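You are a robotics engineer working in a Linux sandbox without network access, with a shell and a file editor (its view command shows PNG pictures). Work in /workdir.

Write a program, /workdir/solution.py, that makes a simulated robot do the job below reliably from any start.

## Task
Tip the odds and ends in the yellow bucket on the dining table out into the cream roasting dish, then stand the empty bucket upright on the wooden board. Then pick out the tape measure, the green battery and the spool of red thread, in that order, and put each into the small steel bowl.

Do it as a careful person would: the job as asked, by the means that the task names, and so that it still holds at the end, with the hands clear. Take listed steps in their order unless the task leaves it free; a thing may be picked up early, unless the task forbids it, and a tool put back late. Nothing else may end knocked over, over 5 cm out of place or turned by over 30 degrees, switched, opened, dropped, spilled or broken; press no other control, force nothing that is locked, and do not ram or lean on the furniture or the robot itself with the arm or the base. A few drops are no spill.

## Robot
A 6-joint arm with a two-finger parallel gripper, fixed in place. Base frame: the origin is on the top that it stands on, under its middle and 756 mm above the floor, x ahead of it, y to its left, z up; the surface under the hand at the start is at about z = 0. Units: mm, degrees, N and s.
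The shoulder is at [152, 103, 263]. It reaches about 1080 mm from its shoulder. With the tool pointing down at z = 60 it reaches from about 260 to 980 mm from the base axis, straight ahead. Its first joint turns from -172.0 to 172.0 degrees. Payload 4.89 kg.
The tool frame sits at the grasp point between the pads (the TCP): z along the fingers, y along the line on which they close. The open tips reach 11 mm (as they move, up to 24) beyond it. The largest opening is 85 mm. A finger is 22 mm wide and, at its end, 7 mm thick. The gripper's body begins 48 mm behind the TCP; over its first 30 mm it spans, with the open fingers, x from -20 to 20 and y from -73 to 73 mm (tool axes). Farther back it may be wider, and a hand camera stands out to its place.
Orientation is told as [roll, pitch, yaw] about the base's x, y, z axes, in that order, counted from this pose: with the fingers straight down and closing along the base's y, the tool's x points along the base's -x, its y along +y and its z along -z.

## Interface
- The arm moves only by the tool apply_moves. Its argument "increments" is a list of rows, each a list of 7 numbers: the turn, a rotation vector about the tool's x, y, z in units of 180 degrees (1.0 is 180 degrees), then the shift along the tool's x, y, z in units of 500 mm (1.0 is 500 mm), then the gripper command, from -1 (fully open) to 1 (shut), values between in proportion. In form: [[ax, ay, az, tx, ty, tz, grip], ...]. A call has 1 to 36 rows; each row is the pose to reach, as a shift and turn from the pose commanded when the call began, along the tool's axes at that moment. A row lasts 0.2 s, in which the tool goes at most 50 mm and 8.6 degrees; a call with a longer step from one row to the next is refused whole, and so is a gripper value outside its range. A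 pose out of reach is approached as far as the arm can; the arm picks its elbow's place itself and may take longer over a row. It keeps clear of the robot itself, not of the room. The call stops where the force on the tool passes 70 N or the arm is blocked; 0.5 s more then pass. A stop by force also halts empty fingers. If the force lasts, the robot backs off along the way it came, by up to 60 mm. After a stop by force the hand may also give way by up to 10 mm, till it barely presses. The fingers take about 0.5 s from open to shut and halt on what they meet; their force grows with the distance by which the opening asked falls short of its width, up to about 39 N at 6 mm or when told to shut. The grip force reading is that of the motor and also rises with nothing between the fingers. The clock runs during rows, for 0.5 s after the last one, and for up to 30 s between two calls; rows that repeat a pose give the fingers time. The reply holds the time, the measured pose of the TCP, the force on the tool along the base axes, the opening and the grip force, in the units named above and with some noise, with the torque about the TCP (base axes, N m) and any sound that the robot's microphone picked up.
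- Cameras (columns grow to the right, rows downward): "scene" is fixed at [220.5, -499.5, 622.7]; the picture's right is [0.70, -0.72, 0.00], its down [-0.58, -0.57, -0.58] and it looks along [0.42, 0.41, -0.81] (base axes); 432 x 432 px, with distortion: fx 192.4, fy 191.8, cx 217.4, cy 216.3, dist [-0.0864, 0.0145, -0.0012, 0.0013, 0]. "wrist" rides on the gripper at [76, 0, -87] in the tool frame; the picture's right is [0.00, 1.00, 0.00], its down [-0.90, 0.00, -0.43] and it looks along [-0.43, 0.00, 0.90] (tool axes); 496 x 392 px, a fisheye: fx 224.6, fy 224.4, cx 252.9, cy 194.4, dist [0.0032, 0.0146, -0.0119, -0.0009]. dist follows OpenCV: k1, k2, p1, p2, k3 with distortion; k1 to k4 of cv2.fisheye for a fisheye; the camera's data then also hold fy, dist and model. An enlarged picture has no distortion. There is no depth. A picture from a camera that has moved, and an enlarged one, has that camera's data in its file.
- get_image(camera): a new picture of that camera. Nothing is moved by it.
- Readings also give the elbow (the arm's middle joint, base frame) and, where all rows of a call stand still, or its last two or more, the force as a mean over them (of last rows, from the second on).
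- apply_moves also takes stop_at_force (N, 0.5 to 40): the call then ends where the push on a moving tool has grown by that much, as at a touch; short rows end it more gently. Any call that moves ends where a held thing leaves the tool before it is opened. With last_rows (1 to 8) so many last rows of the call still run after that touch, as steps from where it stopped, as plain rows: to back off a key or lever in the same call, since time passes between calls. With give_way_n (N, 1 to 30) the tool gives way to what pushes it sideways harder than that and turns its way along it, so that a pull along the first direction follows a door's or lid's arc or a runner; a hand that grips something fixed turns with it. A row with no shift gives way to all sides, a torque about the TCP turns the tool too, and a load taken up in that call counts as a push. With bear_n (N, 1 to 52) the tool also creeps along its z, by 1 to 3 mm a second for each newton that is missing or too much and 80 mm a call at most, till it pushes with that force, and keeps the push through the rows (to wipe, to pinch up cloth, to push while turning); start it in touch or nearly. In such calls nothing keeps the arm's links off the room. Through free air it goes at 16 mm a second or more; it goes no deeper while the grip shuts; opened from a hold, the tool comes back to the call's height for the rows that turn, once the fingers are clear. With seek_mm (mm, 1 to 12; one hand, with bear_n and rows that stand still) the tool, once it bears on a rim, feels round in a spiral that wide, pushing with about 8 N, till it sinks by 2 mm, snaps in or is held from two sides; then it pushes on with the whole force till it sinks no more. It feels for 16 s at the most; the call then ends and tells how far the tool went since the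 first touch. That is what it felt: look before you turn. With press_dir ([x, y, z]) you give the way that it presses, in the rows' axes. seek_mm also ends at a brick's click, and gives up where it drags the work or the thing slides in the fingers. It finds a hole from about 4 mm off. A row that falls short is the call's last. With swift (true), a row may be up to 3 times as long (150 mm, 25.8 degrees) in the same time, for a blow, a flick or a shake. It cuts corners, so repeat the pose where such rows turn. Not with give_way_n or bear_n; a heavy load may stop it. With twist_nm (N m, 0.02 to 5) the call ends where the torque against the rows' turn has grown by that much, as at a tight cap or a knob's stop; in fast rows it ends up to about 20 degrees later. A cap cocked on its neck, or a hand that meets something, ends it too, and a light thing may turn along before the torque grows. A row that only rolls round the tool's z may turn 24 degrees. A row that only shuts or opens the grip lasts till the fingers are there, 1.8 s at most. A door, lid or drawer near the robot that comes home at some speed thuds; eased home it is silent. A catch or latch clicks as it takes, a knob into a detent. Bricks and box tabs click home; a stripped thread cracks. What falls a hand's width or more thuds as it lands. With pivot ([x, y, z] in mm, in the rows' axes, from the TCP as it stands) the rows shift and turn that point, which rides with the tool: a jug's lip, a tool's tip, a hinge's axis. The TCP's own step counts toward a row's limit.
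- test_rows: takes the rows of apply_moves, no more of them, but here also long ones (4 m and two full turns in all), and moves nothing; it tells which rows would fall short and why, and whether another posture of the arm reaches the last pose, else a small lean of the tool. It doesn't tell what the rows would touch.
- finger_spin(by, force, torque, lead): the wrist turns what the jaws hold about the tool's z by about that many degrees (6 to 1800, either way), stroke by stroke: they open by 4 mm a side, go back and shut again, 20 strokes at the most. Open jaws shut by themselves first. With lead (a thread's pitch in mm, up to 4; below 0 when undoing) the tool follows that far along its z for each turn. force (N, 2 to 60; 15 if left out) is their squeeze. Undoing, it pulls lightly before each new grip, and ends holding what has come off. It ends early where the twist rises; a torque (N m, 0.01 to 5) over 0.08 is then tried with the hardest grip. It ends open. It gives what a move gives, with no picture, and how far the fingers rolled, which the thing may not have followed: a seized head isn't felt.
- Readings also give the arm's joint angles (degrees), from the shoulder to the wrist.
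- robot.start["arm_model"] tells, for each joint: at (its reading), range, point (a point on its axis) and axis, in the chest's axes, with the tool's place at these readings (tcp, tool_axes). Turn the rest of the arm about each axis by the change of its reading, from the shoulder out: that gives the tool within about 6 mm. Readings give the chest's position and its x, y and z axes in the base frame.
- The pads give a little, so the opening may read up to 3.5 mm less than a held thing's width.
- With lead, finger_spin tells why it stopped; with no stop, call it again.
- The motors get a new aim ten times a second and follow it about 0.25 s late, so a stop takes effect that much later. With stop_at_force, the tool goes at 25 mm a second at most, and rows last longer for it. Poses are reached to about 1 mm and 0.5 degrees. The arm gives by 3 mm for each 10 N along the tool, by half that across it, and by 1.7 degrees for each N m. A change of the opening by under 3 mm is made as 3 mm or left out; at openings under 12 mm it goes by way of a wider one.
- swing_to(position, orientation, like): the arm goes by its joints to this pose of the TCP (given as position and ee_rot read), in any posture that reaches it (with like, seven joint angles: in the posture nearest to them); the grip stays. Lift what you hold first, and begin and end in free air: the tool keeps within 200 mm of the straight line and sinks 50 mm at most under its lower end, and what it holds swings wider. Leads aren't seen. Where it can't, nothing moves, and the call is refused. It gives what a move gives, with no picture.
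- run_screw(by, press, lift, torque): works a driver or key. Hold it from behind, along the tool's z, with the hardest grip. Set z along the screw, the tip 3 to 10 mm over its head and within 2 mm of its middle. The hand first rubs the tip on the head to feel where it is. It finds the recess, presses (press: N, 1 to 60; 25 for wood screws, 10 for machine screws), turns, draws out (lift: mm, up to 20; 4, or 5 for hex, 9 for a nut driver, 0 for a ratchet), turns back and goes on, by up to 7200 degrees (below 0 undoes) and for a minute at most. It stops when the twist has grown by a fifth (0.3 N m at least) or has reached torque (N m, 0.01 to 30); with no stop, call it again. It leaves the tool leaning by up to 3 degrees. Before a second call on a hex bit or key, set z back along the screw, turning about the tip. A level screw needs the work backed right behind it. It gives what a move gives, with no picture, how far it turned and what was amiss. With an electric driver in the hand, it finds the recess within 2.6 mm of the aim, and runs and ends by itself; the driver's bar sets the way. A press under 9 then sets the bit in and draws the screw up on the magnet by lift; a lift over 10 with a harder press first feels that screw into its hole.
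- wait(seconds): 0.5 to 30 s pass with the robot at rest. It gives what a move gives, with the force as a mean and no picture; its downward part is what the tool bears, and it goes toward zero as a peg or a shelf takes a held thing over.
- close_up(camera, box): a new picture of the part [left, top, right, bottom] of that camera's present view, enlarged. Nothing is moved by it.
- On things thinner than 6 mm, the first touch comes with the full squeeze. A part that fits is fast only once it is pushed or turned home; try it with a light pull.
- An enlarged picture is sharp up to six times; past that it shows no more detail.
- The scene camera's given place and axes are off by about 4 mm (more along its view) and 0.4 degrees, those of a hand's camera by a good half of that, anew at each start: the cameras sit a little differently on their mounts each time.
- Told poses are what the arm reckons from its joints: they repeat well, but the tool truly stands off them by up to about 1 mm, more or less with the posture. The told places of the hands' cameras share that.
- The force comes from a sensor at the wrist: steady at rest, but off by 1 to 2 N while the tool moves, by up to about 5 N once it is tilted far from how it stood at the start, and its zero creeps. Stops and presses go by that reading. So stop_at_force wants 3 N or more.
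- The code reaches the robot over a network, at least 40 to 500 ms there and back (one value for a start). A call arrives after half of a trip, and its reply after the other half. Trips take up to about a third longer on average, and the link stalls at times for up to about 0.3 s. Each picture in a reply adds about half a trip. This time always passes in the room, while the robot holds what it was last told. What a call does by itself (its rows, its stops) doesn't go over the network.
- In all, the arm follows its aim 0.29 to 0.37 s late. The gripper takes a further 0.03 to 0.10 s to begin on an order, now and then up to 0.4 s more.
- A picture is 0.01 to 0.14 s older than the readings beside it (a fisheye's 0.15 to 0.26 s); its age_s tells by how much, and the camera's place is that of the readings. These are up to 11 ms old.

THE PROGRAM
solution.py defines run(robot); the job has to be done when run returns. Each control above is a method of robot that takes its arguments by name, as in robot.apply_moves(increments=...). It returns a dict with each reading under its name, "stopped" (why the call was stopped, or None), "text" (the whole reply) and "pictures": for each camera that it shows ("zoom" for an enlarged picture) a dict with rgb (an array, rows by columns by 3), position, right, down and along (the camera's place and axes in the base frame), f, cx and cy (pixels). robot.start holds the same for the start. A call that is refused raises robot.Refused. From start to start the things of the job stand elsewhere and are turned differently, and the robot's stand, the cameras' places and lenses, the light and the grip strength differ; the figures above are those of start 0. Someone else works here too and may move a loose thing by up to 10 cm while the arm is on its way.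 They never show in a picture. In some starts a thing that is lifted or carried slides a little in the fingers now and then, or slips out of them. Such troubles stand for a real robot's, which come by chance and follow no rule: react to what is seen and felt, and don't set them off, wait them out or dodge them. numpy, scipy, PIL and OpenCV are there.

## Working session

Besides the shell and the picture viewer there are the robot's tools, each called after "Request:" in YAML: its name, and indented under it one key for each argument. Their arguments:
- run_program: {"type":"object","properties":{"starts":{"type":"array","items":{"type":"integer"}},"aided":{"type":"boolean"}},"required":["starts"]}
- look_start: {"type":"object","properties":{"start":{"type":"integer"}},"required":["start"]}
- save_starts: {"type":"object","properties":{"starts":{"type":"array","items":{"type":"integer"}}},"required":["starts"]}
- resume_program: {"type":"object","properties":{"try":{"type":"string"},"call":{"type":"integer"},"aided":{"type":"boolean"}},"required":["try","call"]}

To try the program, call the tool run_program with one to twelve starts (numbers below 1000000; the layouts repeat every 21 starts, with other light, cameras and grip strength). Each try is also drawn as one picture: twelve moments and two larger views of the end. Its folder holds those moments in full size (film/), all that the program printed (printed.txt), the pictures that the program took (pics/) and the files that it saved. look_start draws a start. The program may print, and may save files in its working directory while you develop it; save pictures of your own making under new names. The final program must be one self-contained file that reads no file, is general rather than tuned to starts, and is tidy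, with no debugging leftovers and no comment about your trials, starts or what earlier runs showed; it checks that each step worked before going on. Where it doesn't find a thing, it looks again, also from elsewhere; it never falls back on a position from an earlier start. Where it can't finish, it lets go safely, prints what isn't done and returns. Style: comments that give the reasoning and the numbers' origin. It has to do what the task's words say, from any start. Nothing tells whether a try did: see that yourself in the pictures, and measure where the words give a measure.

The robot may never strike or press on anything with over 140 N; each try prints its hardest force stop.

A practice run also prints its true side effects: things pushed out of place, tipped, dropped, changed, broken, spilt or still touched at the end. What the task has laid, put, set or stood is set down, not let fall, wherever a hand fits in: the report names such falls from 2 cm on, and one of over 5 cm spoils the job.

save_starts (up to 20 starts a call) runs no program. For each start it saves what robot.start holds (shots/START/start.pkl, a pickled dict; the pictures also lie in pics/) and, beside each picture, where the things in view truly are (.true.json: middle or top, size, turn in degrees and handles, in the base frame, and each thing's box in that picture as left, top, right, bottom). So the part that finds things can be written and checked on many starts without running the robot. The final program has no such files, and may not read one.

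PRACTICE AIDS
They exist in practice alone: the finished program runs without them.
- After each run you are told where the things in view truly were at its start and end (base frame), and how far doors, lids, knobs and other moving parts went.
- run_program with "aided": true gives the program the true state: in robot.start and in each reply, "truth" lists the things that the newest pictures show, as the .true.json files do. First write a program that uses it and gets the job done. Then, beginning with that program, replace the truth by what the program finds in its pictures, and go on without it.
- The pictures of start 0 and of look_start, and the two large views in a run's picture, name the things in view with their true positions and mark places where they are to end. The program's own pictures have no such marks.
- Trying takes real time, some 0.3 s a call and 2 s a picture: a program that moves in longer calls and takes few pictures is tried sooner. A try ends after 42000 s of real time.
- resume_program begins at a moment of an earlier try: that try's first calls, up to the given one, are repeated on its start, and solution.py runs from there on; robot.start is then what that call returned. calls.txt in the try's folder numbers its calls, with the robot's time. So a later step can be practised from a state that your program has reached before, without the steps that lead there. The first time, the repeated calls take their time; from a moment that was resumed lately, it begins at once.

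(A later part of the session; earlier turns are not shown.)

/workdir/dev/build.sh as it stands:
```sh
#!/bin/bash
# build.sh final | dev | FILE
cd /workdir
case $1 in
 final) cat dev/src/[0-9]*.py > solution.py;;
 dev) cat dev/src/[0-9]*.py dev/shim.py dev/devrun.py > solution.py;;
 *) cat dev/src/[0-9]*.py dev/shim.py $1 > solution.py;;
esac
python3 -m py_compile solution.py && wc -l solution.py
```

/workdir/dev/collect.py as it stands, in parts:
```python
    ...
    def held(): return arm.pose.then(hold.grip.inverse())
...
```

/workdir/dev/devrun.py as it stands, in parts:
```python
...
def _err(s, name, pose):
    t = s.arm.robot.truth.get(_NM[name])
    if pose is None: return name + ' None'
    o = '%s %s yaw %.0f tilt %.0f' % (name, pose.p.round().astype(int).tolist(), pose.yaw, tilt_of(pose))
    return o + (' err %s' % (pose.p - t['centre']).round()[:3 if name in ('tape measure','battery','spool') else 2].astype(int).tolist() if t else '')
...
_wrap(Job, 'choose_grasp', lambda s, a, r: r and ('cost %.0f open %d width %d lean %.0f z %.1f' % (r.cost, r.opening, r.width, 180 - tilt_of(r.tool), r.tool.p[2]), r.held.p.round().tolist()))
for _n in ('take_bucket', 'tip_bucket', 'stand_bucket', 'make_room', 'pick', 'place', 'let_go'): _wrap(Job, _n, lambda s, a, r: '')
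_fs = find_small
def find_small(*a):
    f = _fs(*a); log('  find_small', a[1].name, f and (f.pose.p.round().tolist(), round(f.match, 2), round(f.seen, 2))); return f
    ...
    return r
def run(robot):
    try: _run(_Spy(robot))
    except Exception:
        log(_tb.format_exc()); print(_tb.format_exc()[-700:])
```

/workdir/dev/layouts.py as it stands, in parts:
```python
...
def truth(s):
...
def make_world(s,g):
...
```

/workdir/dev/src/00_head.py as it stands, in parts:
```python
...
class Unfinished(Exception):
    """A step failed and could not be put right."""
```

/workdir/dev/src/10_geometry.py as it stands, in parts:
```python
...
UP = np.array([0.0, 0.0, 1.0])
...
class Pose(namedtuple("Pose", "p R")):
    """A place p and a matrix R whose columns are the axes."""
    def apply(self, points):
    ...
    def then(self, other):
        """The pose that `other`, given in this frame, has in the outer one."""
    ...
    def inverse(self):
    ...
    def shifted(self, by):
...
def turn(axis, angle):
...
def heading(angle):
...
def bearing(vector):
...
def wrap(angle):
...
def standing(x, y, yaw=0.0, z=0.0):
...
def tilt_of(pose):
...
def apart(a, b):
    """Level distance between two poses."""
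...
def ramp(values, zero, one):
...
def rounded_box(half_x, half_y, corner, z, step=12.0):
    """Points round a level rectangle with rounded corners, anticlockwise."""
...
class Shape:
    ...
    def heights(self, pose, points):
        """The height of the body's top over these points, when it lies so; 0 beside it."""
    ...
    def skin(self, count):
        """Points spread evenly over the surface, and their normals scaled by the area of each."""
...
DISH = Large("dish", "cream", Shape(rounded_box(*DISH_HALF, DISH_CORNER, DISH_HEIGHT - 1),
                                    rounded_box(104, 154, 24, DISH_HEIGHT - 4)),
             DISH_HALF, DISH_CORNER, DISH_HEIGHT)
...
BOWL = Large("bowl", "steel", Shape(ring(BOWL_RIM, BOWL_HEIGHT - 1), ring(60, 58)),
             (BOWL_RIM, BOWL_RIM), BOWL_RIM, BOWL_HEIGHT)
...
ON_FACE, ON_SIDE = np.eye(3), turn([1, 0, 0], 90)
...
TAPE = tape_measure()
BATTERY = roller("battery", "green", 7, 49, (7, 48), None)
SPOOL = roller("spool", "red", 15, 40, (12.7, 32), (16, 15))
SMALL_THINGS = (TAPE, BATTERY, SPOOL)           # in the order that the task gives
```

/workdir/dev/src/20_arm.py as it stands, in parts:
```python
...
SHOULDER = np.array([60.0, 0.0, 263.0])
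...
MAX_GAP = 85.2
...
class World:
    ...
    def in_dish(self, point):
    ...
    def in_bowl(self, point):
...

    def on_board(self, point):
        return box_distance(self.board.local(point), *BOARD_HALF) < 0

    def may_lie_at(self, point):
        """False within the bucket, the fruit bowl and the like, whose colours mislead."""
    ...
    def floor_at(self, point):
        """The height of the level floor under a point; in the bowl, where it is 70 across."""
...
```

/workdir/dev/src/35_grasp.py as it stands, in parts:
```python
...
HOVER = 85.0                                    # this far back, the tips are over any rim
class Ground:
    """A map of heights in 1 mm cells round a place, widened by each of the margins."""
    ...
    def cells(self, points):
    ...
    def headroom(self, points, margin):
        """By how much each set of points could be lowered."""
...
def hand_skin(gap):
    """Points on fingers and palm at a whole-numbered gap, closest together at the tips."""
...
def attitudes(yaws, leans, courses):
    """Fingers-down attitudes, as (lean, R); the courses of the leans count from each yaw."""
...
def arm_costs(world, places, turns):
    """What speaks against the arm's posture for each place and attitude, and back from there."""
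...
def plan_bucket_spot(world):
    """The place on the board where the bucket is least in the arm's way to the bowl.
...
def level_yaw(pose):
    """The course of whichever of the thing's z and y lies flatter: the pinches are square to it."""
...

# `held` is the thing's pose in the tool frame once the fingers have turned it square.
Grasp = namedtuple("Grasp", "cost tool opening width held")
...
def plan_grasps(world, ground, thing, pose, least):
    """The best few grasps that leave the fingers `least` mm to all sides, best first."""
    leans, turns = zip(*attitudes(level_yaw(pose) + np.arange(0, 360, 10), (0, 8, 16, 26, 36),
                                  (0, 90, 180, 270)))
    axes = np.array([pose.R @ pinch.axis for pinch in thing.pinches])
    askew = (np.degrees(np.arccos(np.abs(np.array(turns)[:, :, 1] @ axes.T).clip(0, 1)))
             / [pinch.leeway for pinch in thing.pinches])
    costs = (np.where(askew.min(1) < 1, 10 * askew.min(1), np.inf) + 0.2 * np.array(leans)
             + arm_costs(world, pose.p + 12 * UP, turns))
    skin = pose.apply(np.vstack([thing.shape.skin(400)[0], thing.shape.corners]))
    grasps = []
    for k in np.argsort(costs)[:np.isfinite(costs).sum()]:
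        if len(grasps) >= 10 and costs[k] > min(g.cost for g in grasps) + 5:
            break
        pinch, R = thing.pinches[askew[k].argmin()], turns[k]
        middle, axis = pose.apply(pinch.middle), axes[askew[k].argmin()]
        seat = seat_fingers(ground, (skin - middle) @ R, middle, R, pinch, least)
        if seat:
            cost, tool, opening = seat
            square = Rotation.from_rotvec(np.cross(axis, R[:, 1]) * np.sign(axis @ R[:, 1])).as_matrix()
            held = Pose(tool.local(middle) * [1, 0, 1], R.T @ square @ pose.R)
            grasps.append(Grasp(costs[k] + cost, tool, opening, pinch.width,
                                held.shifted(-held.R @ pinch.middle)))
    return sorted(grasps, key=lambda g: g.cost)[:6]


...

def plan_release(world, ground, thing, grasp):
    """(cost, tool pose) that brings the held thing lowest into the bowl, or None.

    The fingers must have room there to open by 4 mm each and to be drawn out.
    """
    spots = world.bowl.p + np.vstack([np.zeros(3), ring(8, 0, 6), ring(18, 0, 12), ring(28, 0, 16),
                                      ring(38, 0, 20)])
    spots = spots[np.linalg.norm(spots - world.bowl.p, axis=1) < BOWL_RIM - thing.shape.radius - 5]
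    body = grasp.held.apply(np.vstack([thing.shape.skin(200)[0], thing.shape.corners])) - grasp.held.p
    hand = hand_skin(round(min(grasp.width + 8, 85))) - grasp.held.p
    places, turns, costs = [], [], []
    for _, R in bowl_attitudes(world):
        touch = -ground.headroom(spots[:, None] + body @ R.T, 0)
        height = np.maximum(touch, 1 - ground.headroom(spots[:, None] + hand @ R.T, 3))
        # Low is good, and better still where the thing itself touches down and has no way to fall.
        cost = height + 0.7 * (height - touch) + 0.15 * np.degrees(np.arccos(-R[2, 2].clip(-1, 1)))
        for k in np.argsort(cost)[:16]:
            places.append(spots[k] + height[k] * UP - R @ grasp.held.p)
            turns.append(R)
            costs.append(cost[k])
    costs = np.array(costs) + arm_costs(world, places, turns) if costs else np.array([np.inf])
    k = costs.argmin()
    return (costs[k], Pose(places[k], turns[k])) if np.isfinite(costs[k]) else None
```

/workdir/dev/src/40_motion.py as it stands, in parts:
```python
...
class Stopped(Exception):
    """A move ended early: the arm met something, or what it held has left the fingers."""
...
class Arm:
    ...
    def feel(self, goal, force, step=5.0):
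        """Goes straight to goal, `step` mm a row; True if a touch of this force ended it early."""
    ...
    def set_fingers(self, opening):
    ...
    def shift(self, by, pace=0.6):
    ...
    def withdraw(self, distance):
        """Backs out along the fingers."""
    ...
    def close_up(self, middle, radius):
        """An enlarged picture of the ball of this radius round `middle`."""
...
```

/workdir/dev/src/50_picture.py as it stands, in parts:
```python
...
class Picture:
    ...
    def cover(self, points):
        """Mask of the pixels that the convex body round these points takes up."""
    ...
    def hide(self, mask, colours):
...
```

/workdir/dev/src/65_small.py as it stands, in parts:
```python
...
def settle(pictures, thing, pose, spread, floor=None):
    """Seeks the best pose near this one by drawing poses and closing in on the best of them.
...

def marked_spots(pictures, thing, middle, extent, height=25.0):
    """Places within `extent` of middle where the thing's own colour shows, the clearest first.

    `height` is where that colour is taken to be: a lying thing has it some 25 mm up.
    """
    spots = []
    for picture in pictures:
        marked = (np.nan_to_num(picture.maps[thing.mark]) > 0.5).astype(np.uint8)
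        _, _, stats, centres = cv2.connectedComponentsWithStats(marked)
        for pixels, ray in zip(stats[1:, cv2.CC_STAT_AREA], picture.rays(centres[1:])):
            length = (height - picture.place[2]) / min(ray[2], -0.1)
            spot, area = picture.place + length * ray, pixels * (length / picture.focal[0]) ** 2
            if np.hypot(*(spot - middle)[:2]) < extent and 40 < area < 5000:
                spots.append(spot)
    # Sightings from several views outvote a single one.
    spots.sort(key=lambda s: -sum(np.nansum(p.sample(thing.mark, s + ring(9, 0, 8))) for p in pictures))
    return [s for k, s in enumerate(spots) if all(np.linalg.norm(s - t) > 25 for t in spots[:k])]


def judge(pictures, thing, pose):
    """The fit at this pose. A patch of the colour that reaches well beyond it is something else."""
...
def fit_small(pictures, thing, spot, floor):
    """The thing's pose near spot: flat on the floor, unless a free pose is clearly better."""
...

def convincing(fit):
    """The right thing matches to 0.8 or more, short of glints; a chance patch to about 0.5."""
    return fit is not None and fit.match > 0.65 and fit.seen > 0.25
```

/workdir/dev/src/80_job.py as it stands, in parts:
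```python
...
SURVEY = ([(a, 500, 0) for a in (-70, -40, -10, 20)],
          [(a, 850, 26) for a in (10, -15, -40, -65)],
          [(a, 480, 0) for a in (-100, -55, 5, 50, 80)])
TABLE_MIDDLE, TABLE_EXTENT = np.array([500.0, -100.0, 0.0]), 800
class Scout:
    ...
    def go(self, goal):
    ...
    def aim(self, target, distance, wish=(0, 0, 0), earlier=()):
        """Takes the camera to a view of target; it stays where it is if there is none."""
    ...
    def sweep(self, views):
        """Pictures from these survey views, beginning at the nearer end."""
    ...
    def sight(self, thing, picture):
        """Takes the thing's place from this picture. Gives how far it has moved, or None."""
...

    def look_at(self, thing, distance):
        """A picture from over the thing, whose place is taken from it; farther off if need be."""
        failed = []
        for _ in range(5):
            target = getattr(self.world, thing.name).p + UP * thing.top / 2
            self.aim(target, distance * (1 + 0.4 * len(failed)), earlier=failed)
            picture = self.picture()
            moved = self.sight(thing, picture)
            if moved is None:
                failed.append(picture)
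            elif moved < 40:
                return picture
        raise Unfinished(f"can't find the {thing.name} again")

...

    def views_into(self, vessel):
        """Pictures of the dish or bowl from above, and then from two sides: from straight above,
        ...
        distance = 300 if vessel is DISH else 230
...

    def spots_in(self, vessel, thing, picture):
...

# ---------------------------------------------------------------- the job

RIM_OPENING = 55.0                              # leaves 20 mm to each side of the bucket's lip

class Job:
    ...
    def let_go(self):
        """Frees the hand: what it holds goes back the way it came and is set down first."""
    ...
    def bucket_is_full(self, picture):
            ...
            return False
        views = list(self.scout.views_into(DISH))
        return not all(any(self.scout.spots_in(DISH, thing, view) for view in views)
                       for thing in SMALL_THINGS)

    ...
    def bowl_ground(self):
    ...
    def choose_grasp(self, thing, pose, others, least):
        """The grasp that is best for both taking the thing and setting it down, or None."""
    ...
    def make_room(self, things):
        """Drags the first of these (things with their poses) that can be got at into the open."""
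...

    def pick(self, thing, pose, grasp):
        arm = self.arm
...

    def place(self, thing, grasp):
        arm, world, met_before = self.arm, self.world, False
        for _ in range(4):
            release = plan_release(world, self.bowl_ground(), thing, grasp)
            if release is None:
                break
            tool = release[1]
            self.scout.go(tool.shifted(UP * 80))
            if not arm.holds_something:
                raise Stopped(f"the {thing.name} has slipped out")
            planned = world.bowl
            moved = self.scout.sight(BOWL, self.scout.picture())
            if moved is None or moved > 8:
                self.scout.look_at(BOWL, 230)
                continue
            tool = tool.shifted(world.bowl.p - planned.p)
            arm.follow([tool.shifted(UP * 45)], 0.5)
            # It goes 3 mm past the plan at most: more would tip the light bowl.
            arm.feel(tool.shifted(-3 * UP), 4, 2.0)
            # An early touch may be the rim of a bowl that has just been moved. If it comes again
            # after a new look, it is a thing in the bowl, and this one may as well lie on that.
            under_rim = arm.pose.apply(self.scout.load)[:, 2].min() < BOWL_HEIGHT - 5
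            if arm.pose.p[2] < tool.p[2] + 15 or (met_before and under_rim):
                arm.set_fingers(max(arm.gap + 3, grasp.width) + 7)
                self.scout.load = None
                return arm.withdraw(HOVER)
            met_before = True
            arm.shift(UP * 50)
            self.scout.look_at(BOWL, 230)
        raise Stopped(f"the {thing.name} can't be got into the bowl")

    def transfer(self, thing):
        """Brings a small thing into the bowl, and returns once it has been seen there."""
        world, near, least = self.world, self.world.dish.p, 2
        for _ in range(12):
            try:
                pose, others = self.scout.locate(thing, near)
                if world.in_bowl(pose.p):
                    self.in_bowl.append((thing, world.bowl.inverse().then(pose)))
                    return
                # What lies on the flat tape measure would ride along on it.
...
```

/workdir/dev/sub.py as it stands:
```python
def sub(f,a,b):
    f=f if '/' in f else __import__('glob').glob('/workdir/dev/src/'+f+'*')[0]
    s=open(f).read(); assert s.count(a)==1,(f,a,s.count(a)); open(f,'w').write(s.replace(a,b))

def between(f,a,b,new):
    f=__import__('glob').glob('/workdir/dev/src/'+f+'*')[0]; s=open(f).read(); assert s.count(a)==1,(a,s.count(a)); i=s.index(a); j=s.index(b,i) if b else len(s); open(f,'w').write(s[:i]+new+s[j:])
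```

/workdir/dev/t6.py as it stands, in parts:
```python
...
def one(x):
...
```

View /workdir/dev/m.png

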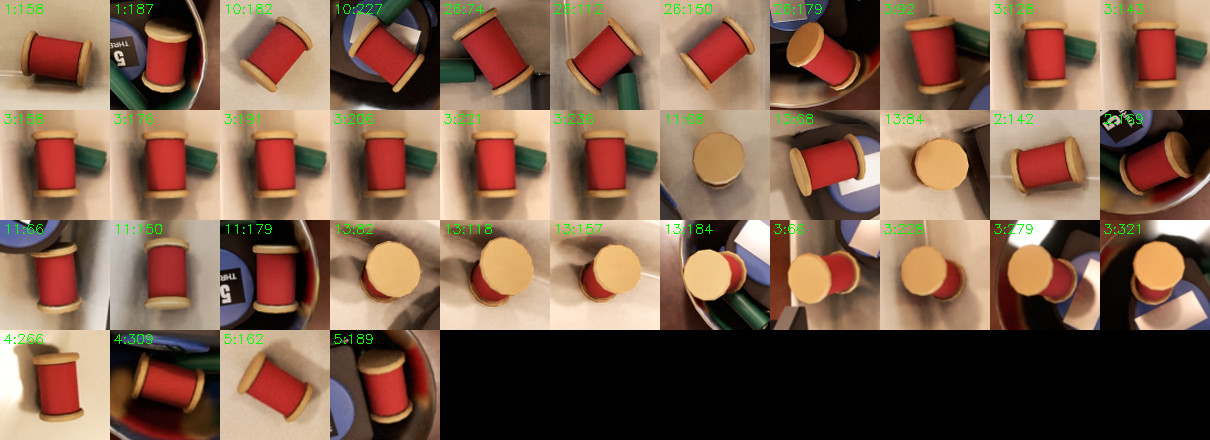

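```bash
cd /workdir && cat > /tmp/e.py <<'E'
exec(open('dev/sub.py').read())
# world
sub('20','''    def on_board(self, point):''','''    def vessel_at(self, point):
        return BOWL if self.in_bowl(point) else DISH if self.in_dish(point) else None

    def mouth(self, vessel):
        """Points round the inner edge of the dish's or the bowl's rim."""
        inner = np.array([*vessel.half, vessel.corner]) - 5
        return getattr(self, vessel.name).apply(rounded_box(*inner, vessel.top))

    def on_board(self, point):''')
# finding
between('65','def find_small(','def convincing(','''def confine(pictures, world, vessel):
    """Hides all but the inside of this vessel; with None, the insides of both."""
    for picture in pictures:
        if vessel:
            picture.hide(~picture.cover(world.mouth(vessel)), picture.maps)
        for other in () if vessel else (DISH, BOWL):
            picture.hide(picture.cover(world.mouth(other)), picture.maps)


def find_small(pictures, thing, world, vessel, middle, extent):
    """The best fit of a small thing in that vessel (None: outside them), however poor; or None."""
    confine(pictures, world, vessel)
    spots = marked_spots(pictures, thing, middle, extent)
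    if vessel:
        fits = [fit_small(pictures, thing, s, world.floor_at(middle)) for s in spots[:3]]
    else:
        # Here it has nothing to lie on but the table, and nothing to hide behind. Two whole
        # views that agree on that height rule out the rug and the plants beyond the table's edge.
        fits = [fit_small(pictures, thing._replace(perch=4.0), s, world.floor_at(s))
                for s in [s for s in spots if world.may_lie_at(s)][:4]]
        fits = [f for f in fits if f.seen * len(pictures) > 1.5]
    return max((f for f in fits if world.vessel_at(f.pose.p) is vessel),
               key=lambda f: (2 * f.match - 1) * f.seen, default=None)


def find_all_small(pictures, world, middle, extent):
    """The fits of the small things there, by name. Each may hide a part of a smaller one."""
    fits = {}
    for thing in (TAPE, SPOOL, BATTERY):
        fit = find_small(pictures, thing, world, world.vessel_at(middle), middle, extent)
        if fit and fit.match > 0.55:
            fits[thing.name] = fit
            for picture in pictures:
                covered = picture.cover(fit.pose.apply(1.05 * thing.shape.corners))
                for mark in (SPOOL.mark, BATTERY.mark):
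                    picture.hide(covered & ~(picture.maps[mark] > 0.5), [mark])
    return fits


''')
sub('65','''def marked_spots(pictures, thing, middle, extent, height=25.0):
    """Places within `extent` of middle where the thing's own colour shows, the clearest first.

    `height` is where that colour is taken to be: a lying thing has it some 25 mm up.
    """
    spots = []''','''def marked_spots(pictures, thing, middle, extent):
    """Places within `extent` of middle where the thing's own colour shows, the clearest first."""
    spots, height = [], 25.0                    # a lying thing has its colour about this high''')
# scout
sub('80','''    def look_at(self, thing, distance):''','''    def swing_for(self, thing):
        """The hand's swing that lays the thing's long side across the picture, clear of the fingers."""
        pose = getattr(self.world, thing.name)
        return wrap(2 * (pose.yaw - bearing(pose.p - SHOULDER))) / 2 * (thing.half[0] != thing.half[1])

    def look_at(self, thing, distance):''')
sub('80','self.aim(target, distance * (1 + 0.4 * len(failed)), earlier=failed)','self.aim(target, distance * (1 + 0.4 * len(failed)), (0, 0, self.swing_for(thing)), failed)')
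between('80','    def views_into(self, vessel):','''

# ---------------------------------------------------------------- the job''','''    def views_into_dish(self):
        """Pictures from above, and then from the sides: from straight above, a standing spool
        shows no red and a tape measure on its edge no blue."""
        views = [self.look_at(DISH, 300)]
        yield views[0]
        place = self.world.dish.p
        for side in (-60, 90):
            self.aim(place, 300, (bearing(place - SHOULDER) + side, 36, self.swing_for(DISH)), views)
            views.append(self.picture())
            yield views[-1]

    def spots_in_dish(self, thing, picture):
        confine([picture], self.world, DISH)
        return [spot for spot in marked_spots([picture], thing, self.world.dish.p, 200)
                if self.world.in_dish(spot)]

    def likely_spots(self, thing, near):
        """Where the small thing seems to be: in the dish, near that place, anywhere, or in the
        bowl. The bowl comes first if that place is over it."""
        world = self.world
        if world.in_bowl(near):
            self.look_at(BOWL, 230)
            yield world.bowl.p + 30 * UP
        for picture in self.views_into_dish():
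            yield from self.spots_in_dish(thing, picture)[:2]
        pictures = []
        for course in (0, 120, 240):
            self.aim(near * [1, 1, 0], 420, (course, 24, 0), pictures)
            pictures.append(self.picture())
        for views in ((),) + SURVEY:
            pictures = list(self.sweep(views)) if views else pictures
            fit = find_small(pictures, thing, world, None, TABLE_MIDDLE, TABLE_EXTENT)
            if convincing(fit):
                yield fit.pose.p
        self.look_at(BOWL, 230)
        yield world.bowl.p + 30 * UP

    def locate(self, thing, near):
        """The small thing's pose and those of the others next to it, from two enlarged views;
        or None and no others."""
        world = self.world
        self.arm.opening = MAX_GAP
        for spot in self.likely_spots(thing, near):
            # The camera stays on the side of the dish's middle, where no wall is in its way.
            course = bearing(spot - (world.dish.p if world.in_dish(spot) else SHOULDER))
            pictures = []
            for side in (-60, 60):
                self.aim(spot, 240, (course + side, 24, 0), pictures)
                pictures.append(self.arm.close_up(spot, 95))
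            fits = find_all_small(pictures, world, spot, 110)
            fit = fits.pop(thing.name, None)
            if convincing(fit):
                return fit.pose, [(t, fits[t.name].pose) for t in SMALL_THINGS if t.name in fits]
        return None, []

    def lies_there(self, thing, pose):
        """Whether a picture from here agrees that the small thing hasn't moved."""
        picture = self.picture()
        confine([picture], self.world, self.world.vessel_at(pose.p))
        if judge([picture], thing, pose).seen < 0.4:
            return True
        fit = judge([picture], thing, settle([picture], thing, pose, (0, 0, 6, 4, 4, 0)))
        return convincing(fit) and apart(fit.pose, pose) < 6
''')
sub('80','''        views = list(self.scout.views_into(DISH))
        return not all(any(self.scout.spots_in(DISH, thing, view) for view in views)''','''        views = list(self.scout.views_into_dish())
        return not all(any(self.scout.spots_in_dish(thing, view) for view in views)''')
# planning
sub('35','''# `held` is the thing's pose''','''def stands(thing, R):
    """From 0 to 1, whether the thing would stay up on its end or edge from this attitude.

    The spool topples from 37 degrees on and the tape measure from 25; 12 more make sure of it.
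    """
    return ramp(abs(R[2, 2]), 0.6, 0.45) if thing is TAPE else ramp(abs(R[2, 2]), 0.65, 0.78)


# `held` is the thing's pose''')
sub('35','''             + arm_costs(world, pose.p + 12 * UP, turns))
''','''             + arm_costs(world, pose.p + 12 * UP, turns))
    if thing is not TAPE:
        # A standing one is taken at a slant, so that the opposite slant lays it down in the bowl.
        costs += 20 * ramp(np.abs(np.array(turns)[:, :, 2] @ pose.R[:, 2]), 0.85, 1.0)
''')
sub('35','''def plan_release(world, ground, thing, grasp):
    """(cost, tool pose) that brings the held thing lowest into the bowl, or None.

    The fingers must have room there to open by 4 mm each and to be drawn out.
    """''','''def plan_topple(world, ground, pose):
    """How to lay the tape measure flat when it stands on its edge, as a pose and a stroke; or None.

    The push is 7 mm under its top, which is just over the dish's rim. The fingers start clear
    of its face, and it falls once its top has gone 28 mm, its own thickness.
    """
    top = np.r_[pose.p[:2], TAPE.shape.heights(pose, pose.p) - 7]
    leans, turns = zip(*attitudes(level_yaw(pose) + np.arange(0, 360, 90), (0, 10, 20, 32),
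                                  (0, 90, 180, 270)))
    options = []
    for way in (heading(level_yaw(pose)), -heading(level_yaw(pose))):
        costs = (0.3 * np.array(leans) + 3 * ground.crowding[ground.cells(pose.p + 50 * way)]
                 + np.max([arm_costs(world, top + 25 * UP + s * way, turns) for s in (-35, 35)], 0))
        for k in np.flatnonzero(np.isfinite(costs)):
            hand = hand_skin(0) @ turns[k].T
            place = top - 34 * way - hand[hand[:, 2] < hand[:, 2].min() + 0.5].mean(0)
            if ground.headroom(place + np.linspace(0, 62, 8)[:, None, None] * way + hand, 4).min() > 1:
                options.append((costs[k], Pose(place, turns[k]), 62 * way))
    return min(options, key=lambda o: o[0])[1:] if options else None


def plan_release(world, ground, thing, grasp, avoid=()):
    """(cost, tool pose) that brings the held thing lowest into the bowl, or None.

    The fingers must have room there to open by 4 mm each and to be drawn out. `avoid` holds
    places where the thing didn't get down before.
    """''')
sub('35','''        cost = height + 0.7 * (height - touch) + 0.15 * np.degrees(np.arccos(-R[2, 2].clip(-1, 1)))
''','''        cost = (height + 0.7 * (height - touch) + 0.15 * np.degrees(np.arccos(-R[2, 2].clip(-1, 1)))
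                + 20 * stands(thing, R @ grasp.held.R)
                + sum(ramp(np.hypot(*(spots - x)[:, :2].T), 45, 10) * 40 for x in avoid))
''')
# job
sub('80','''    def pick(self, thing, pose, grasp):''','''    def topple(self, tool, stroke):
        self.arm.opening = 0
        self.scout.go(tool.shifted(UP * 70))
        if not self.arm.feel(tool, 4):
            self.arm.feel(tool.shifted(stroke), 5)
        self.arm.shift(UP * 70)

    def pick(self, thing, pose, grasp):''')
between('80','    def place(self, thing, grasp):','''

def run(robot):''','''    def place(self, thing, grasp):
        """Sets the held thing down in the bowl, and gives the pose in which it was let go."""
        arm, world, met = self.arm, self.world, []
        for _ in range(6):
            release = plan_release(world, self.bowl_ground(), thing, grasp, met)
            if release is None:
                break
            tool = release[1]
            self.scout.go(tool.shifted(UP * 80))
            if not arm.holds_something:
                raise Stopped(f"the {thing.name} has slipped out")
            planned = world.bowl
            moved = self.scout.sight(BOWL, self.scout.picture())
            if moved is None or moved > 8:
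                self.scout.look_at(BOWL, 230)
                continue
            tool = tool.shifted(world.bowl.p - planned.p)
            arm.feel(tool.shifted(UP * 30), 4) or arm.feel(tool.shifted(-3 * UP), 4, 2.0)
            # An early touch may be the thing's own on another, or a finger's with the thing in
            # the air. So other places are tried first, and it is never let go over 45 mm up.
            height = arm.pose.apply(self.scout.load)[:, 2].min()
            if arm.pose.p[2] < tool.p[2] + 12 or height < (45 if len(met) > 1 else 20):
                released = arm.pose.then(grasp.held)
                arm.set_fingers(max(arm.gap + 3, grasp.width) + 7)
                self.scout.load = None
                arm.withdraw(HOVER)
                return released
            met.append(arm.pose.apply(grasp.held.p))
            arm.shift(UP * 50)
            self.scout.look_at(BOWL, 230)
        raise Stopped(f"the {thing.name} can't be got into the bowl")

    def transfer(self, thing):
        """Brings a small thing into the bowl, and returns once it has been seen there."""
        world, near, released, least, pushes = self.world, self.world.dish.p, None, 2, 0
        for _ in range(12):
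            try:
                pose, others = self.scout.locate(thing, near)
                # What was let go deep in the bowl and shows nowhere has slid under the others.
                pose, released = pose or released, None
                if pose is None:
                    raise Unfinished(f"can't find the {thing.name}")
                if world.in_bowl(pose.p):
                    self.in_bowl.append((thing, world.bowl.inverse().then(pose)))
                    return
                near = pose.p
                # Standing in the bowl, the tape measure would be in the fingers' way later on.
                if thing is TAPE and stands(TAPE, pose.R) == 1 and pushes < 2:
                    push = plan_topple(world, Ground(world, pose.p, others), pose)
                    if push:
                        pushes += 1
                        self.topple(*push)
                        continue
                # What lies on the flat tape measure would ride along on it.
                laden = thing is TAPE and any(0 < thing.shape.heights(pose, x.p) < x.p[2] for _, x in others)
                grasp = None if laden else self.choose_grasp(thing, pose, others, least)
                if grasp is None:
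                    # The thing itself, unless something on it is higher; else a neighbour.
                    things, least = [(thing, pose)] + sorted(others, key=lambda o: apart(o[1], pose)), 2
                    self.make_room(sorted(things, key=lambda o: -o[1].p[2] * laden))
                else:
                    self.pick(thing, pose, grasp)
                    released = self.place(thing, grasp)
                    near = world.bowl.p
            except Stopped as trouble:
                print("Trying again:", trouble)
                least += 2 * isinstance(trouble, Blocked)
                self.let_go()
                near = self.arm.pose.p
        raise Unfinished(f"the {thing.name} won't go into the bowl")
''')
sub('80','''            arm.feel(tool.shifted(UP * 30), 4) or arm.feel(tool.shifted(-3 * UP), 4, 2.0)
''','''            # It goes 3 mm past the plan at most: more would tip the light bowl.
            if not arm.feel(tool.shifted(UP * 25), 4):
                arm.feel(tool.shifted(-3 * UP), 4, 2.0)
''')
sub('/workdir/dev/devrun.py',"'make_room', ","'make_room', 'topple', ")
sub('/workdir/dev/devrun.py',"    if pose is None: return name + ' None'","    if pose is None: return name + ' None'")
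E
python3 /tmp/e.py && dev/build.sh dev && OMP_NUM_THREADS=1 python3 dev/t6.py '014*' '015*' '016*' | cut -c1-170
```

```text
2097 solution.py
1:107 B *tap [-5  0  1] m0.82 s1.00 t173
1:149 B *tap [0 1 6] m0.94 s0.92 t162 | bat [ 0 -2  1] m0.97 s0.98 t76
1:187 B *tap [ 1 -1  7] m0.92 s0.97 t19 | bat [ 0 -2  1] m0.98 s0.98 t81 | spo [ 0 -1  1] m0.99 s0.96 t93
10:173 B *tap [0 1 8] m0.90 s0.93 t160 | bat [1 0 1] m0.99 s0.95 t76
26:179 B tap [-2  2  0] m0.88 s0.91 t0 | bat [-1 -1  2] m0.94 s0.96 t87 | *spo [ 1 -9 -5] m0.93 s0.86 t86
3:221 D *bat [0 3 7] m0.94 s0.49 t73 | spo [0 0 0] m0.98 s0.99 t110
2:133 B tap [ 3  1 -1] m0.86 s1.00 t0 | *bat [  2   1 -10] m0.84 s0.85 t84
11:95 B *tap [-1  1 14] m0.88 s1.00 t27
11:139 B tap MISSED | bat [ 2  1 -4] m0.82 s0.59 t93
11:179 B *tap [ 1  1 15] m0.88 s0.99 t141 | *bat [-10   8  14] m0.78 s0.67 t10 | spo [1 2 1] m0.97 s0.96 t88
13:82 D tap [-1 -1  0] m0.98 s0.98 t0 | *bat [-3  7  9] m0.93 s0.93 t41 | spo [-1  1  0] m0.90 s0.98 t0
13:184 B *tap [ 4 -1 16] m0.91 s0.99 t42 | *bat [ 1  0 -6] m0.91 s0.50 t84 | spo [-1  0 -1] m0.94 s0.98 t24
3:207 B tap [1 1 0] m0.95 s1.00 t0 | *bat [-11  -8  12] m0.81 s0.50 t16
3:216 B tap [-1  0  0] m0.96 s1.00 t0 | *bat [-7 -5 12] m0.81 s0.46 t24
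3:279 B tap [2 0 0] m0.82 s0.95 t0 | bat [0 0 1] m0.73 s0.62 t73 | *spo [  6   3 -37] m0.99 s0.41 t90
3:321 T tap MISSED | spo MISSED
4:97 B *tap [ 1 32  8] m0.84 s0.96 t146
4:257 B *tap [-5  2  5] m0.72 s1.00 t90 | *bat [-5  0  6] m0.79 s0.51 t90
4:309 B *tap [ 2 26  4] m0.85 s0.93 t40 | *bat [-4 -3 12] m0.83 s0.23 t105 | spo [ 4 -1 -1] m0.84 s0.87 t90
5:153 B tap [ 1 -1 -1] m0.86 s1.00 t0 | *bat [ 1  1 -5] m0.76 s0.73 t90
5:189 B tap [ 1  1 -1] m0.95 s0.98 t0 | *bat [ 1  1 15] m0.91 s0.09 t119 | spo [ 0  0 -1] m0.87 s0.97 t86
98 pairs
```

```bash
cd /workdir && cat > /tmp/e.py <<'E'
exec(open('dev/sub.py').read())
between('65','def confine(','def find_small(','''def confine(pictures, world, vessel):
    """For a thing in the dish, hides the walls that may stand before it; for one on the open
    table, the dish's contents and the bowl's reflections."""
    for picture in pictures:
        if vessel is DISH:
            picture.hide(~picture.cover(world.mouth(DISH)), picture.maps)
        elif vessel is None:
            picture.hide(picture.cover(world.mouth(DISH)) | picture.cover(world.mouth(BOWL)), picture.maps)


''')
E
python3 /tmp/e.py && OMP_NUM_THREADS=1 python3 dev/t6.py '014*' '015*' '016*' | cut -c1-170
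```

```text
1:107 B *tap [-5  0  1] m0.82 s1.00 t173
1:149 B *tap [0 1 6] m0.94 s0.91 t165 | bat [ 1 -1 -2] m0.97 s0.98 t83
1:187 B *tap [ 1 -1  7] m0.92 s0.97 t19 | bat [ 0 -2  1] m0.98 s0.98 t81 | spo [ 0 -1  1] m0.92 s0.96 t93
10:173 B *tap [0 1 8] m0.89 s0.93 t160 | bat [1 0 0] m0.96 s0.98 t75
26:179 B tap [-2  2  0] m0.87 s0.91 t0 | bat [-1 -1  2] m0.94 s0.96 t87 | *spo [ 2 -9 -7] m0.89 s0.88 t91
3:221 D *bat [0 3 7] m0.94 s0.49 t73 | spo [0 0 0] m0.98 s0.99 t110
11:95 B *tap [-17  18   7] m0.85 s0.99 t67
2:133 B tap [ 3  1 -1] m0.86 s1.00 t0 | *bat [  2   1 -10] m0.84 s0.85 t84
11:139 B tap MISSED | *bat [ 3 -2 -5] m0.79 s0.57 t90
11:179 B *tap [ 2 -1 11] m0.83 s0.99 t149 | *bat [-6  7 10] m0.86 s0.32 t48 | spo [0 0 3] m0.85 s0.93 t88
13:82 D tap [-1 -1  0] m0.98 s0.98 t0 | *bat [-3  7  9] m0.93 s0.93 t41 | spo [-1  1  0] m0.90 s0.98 t0
13:184 B *tap [ 4 -1 16] m0.91 s0.99 t42 | *bat [ 1  0 -6] m0.91 s0.50 t84 | spo [-1  0 -1] m0.93 s0.98 t24
3:207 B tap [1 1 0] m0.95 s1.00 t0 | *bat [-11  -8  12] m0.81 s0.50 t16
3:216 B tap [-1  0  0] m0.96 s1.00 t0 | *bat [-7 -5 12] m0.81 s0.46 t24
3:279 B tap [2 0 0] m0.81 s0.95 t0 | bat [0 0 1] m0.73 s0.62 t73 | *spo [  6   3 -37] m0.99 s0.41 t90
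3:321 T tap MISSED | spo MISSED
4:97 B *tap [-1 30  9] m0.73 s1.00 t144
4:257 B *tap [-5  2  5] m0.71 s1.00 t90 | *bat [-5  0  6] m0.79 s0.51 t90
4:309 B *tap [ 7 25  4] m0.83 s1.00 t42 | *bat [-2 -4 17] m0.75 s0.29 t120 | *spo [ 5 -4  4] m0.88 s0.78 t74
5:153 B tap [ 1 -1 -1] m0.86 s1.00 t0 | *bat [ 0  1 -5] m0.78 s0.71 t90
5:189 B tap [ 1  1 -1] m0.94 s0.98 t0 | *bat [ 1 -3  8] m0.87 s0.10 t124 | spo [-1  0  0] m0.84 s0.97 t100
98 pairs
```

View /workdir/dev/m.png

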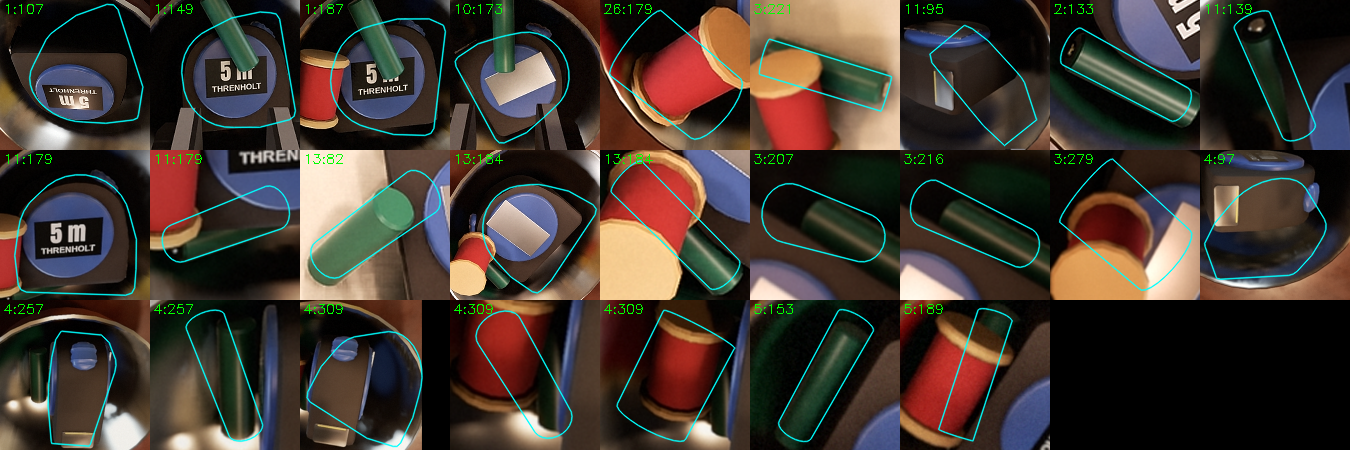

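```bash
cd /workdir && cat > dev/t8.py <<'E'
exec(open('/workdir/dev/load.py').read())
exec(open('/workdir/dev/layouts.py').read())
import multiprocessing as mp
def one(s):
    rng=np.random.default_rng(s); w=make_world(s,globals()); w.bucket=standing(*w.board.apply(plan_bucket_spot(w))[:2],0,16)
    J=Job.__new__(Job); J.world=w; o=[]
    J.in_bowl=[(TAPE,standing(0,0,rng.uniform(0,360),27)),(BATTERY,Pose(np.array([0,42,26.]),turn(UP,90)@ON_SIDE))]
    for k in range(2):
        pose=w.dish.then(standing(rng.uniform(-70,70),rng.uniform(-115,115),0,25)); t=time.time()
        g=J.choose_grasp(SPOOL,pose,[],2)
        if not g: o.append('NONE'); continue
        c,T=plan_release(w,J.bowl_ground(),SPOOL,g); P=T.then(g.held)
        o.append('gl%2.0f rl%2.0f tilt%3.0f r%2.0f z%2.0f fall%2.0f %.0fs'%(180-tilt_of(g.tool),180-tilt_of(T),tilt_of(P),apart(P,w.bowl),P.p[2],J.bowl_ground().headroom(P.apply(np.vstack([SPOOL.shape.skin(200)[0],SPOOL.shape.corners])),0),time.time()-t))
    for k in range(3):
        R=turn(UP,rng.uniform(0,360))@TAPE.rests[rng.integers(1,5)]; z=5-(TAPE.shape.corners@R[2]).min()
        pose=w.dish.then(Pose(np.array([rng.uniform(-66,66),rng.uniform(-116,116),z]),R)); p=plan_topple(w,Ground(w,pose.p,[]),pose)
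        o.append('NONE' if not p else 'T%2.0f'%(180-tilt_of(p[0])))
    return '%2d '%s+' | '.join(o)
with mp.Pool(2) as pool: print('\n'.join(pool.map(one,range(21))))
E
OMP_NUM_THREADS=1 python3 dev/t8.py
```

```text
 0 gl36 rl26 tilt 62 r38 z56 fall 0 4s | gl36 rl18 tilt 52 r38 z56 fall 1 5s | T 0 | T10 | T 0
 1 gl36 rl42 tilt 77 r28 z59 fall 0 5s | gl36 rl42 tilt 77 r28 z59 fall 0 5s | T 0 | T 0 | T 0
 2 gl36 rl18 tilt 54 r38 z55 fall-0 4s | gl36 rl18 tilt 54 r38 z55 fall-0 5s | T 0 | T 0 | T 0
 3 gl36 rl18 tilt 54 r38 z55 fall 0 4s | gl36 rl18 tilt 54 r38 z55 fall 0 4s | T 0 | T 0 | T 0
 4 gl36 rl10 tilt 46 r38 z55 fall-0 4s | gl36 rl18 tilt 54 r38 z55 fall 0 5s | T10 | T 0 | T 0
 5 gl36 rl10 tilt 46 r38 z55 fall 0 4s | gl36 rl18 tilt 54 r38 z54 fall 1 4s | T 0 | T 0 | T 0
 6 gl36 rl10 tilt 46 r38 z54 fall 0 4s | gl36 rl18 tilt 54 r38 z56 fall 0 5s | T 0 | T 0 | T 0
 7 gl36 rl18 tilt 52 r38 z55 fall 0 5s | gl36 rl18 tilt 54 r38 z54 fall 0 4s | T 0 | T 0 | T 0
 8 gl36 rl18 tilt 54 r38 z53 fall 0 5s | gl36 rl10 tilt 46 r38 z55 fall-0 4s | T 0 | T 0 | T 0
 9 gl36 rl18 tilt 54 r38 z54 fall 0 4s | gl36 rl10 tilt 46 r38 z55 fall 0 4s | T 0 | T 0 | T 0
10 gl36 rl26 tilt 62 r38 z56 fall 2 4s | gl36 rl26 tilt 62 r38 z56 fall 2 5s | T 0 | T 0 | T 0
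11 gl36 rl42 tilt 78 r28 z58 fall 0 4s | gl36 rl42 tilt 78 r28 z58 fall 0 4s | T 0 | T 0 | T 0
12 gl36 rl18 tilt 54 r38 z56 fall-0 5s | gl36 rl18 tilt 54 r38 z55 fall 0 5s | T 0 | T 0 | T 0
13 gl36 rl26 tilt 61 r38 z56 fall-0 5s | gl36 rl26 tilt 61 r38 z55 fall 0 5s | T10 | T 0 | T 0
14 gl36 rl18 tilt 50 r38 z59 fall 0 5s | gl36 rl18 tilt 54 r38 z55 fall-0 5s | T 0 | T 0 | T 0
15 gl36 rl26 tilt 62 r38 z54 fall 0 5s | gl36 rl18 tilt 51 r38 z59 fall 0 5s | T 0 | T 0 | T 0
16 gl36 rl18 tilt 54 r38 z55 fall 0 5s | gl36 rl18 tilt 47 r38 z57 fall 1 4s | T 0 | T10 | T32
17 gl36 rl10 tilt 44 r38 z55 fall 1 5s | gl36 rl10 tilt 44 r38 z55 fall 1 4s | T 0 | T 0 | T20
18 gl36 rl18 tilt 54 r38 z54 fall 0 4s | gl36 rl18 tilt 54 r38 z55 fall 0 5s | T 0 | T 0 | T 0
19 gl36 rl18 tilt 54 r38 z54 fall 0 4s | gl36 rl18 tilt 54 r38 z54 fall 0 5s | T 0 | T 0 | T 0
20 gl36 rl10 tilt 44 r38 z55 fall 0 4s | gl36 rl10 tilt 44 r38 z55 fall 0 4s | T 0 | T 0 | T 0
```

```bash
cd /workdir && dev/build.sh dev
```

```text
2098 solution.py
```

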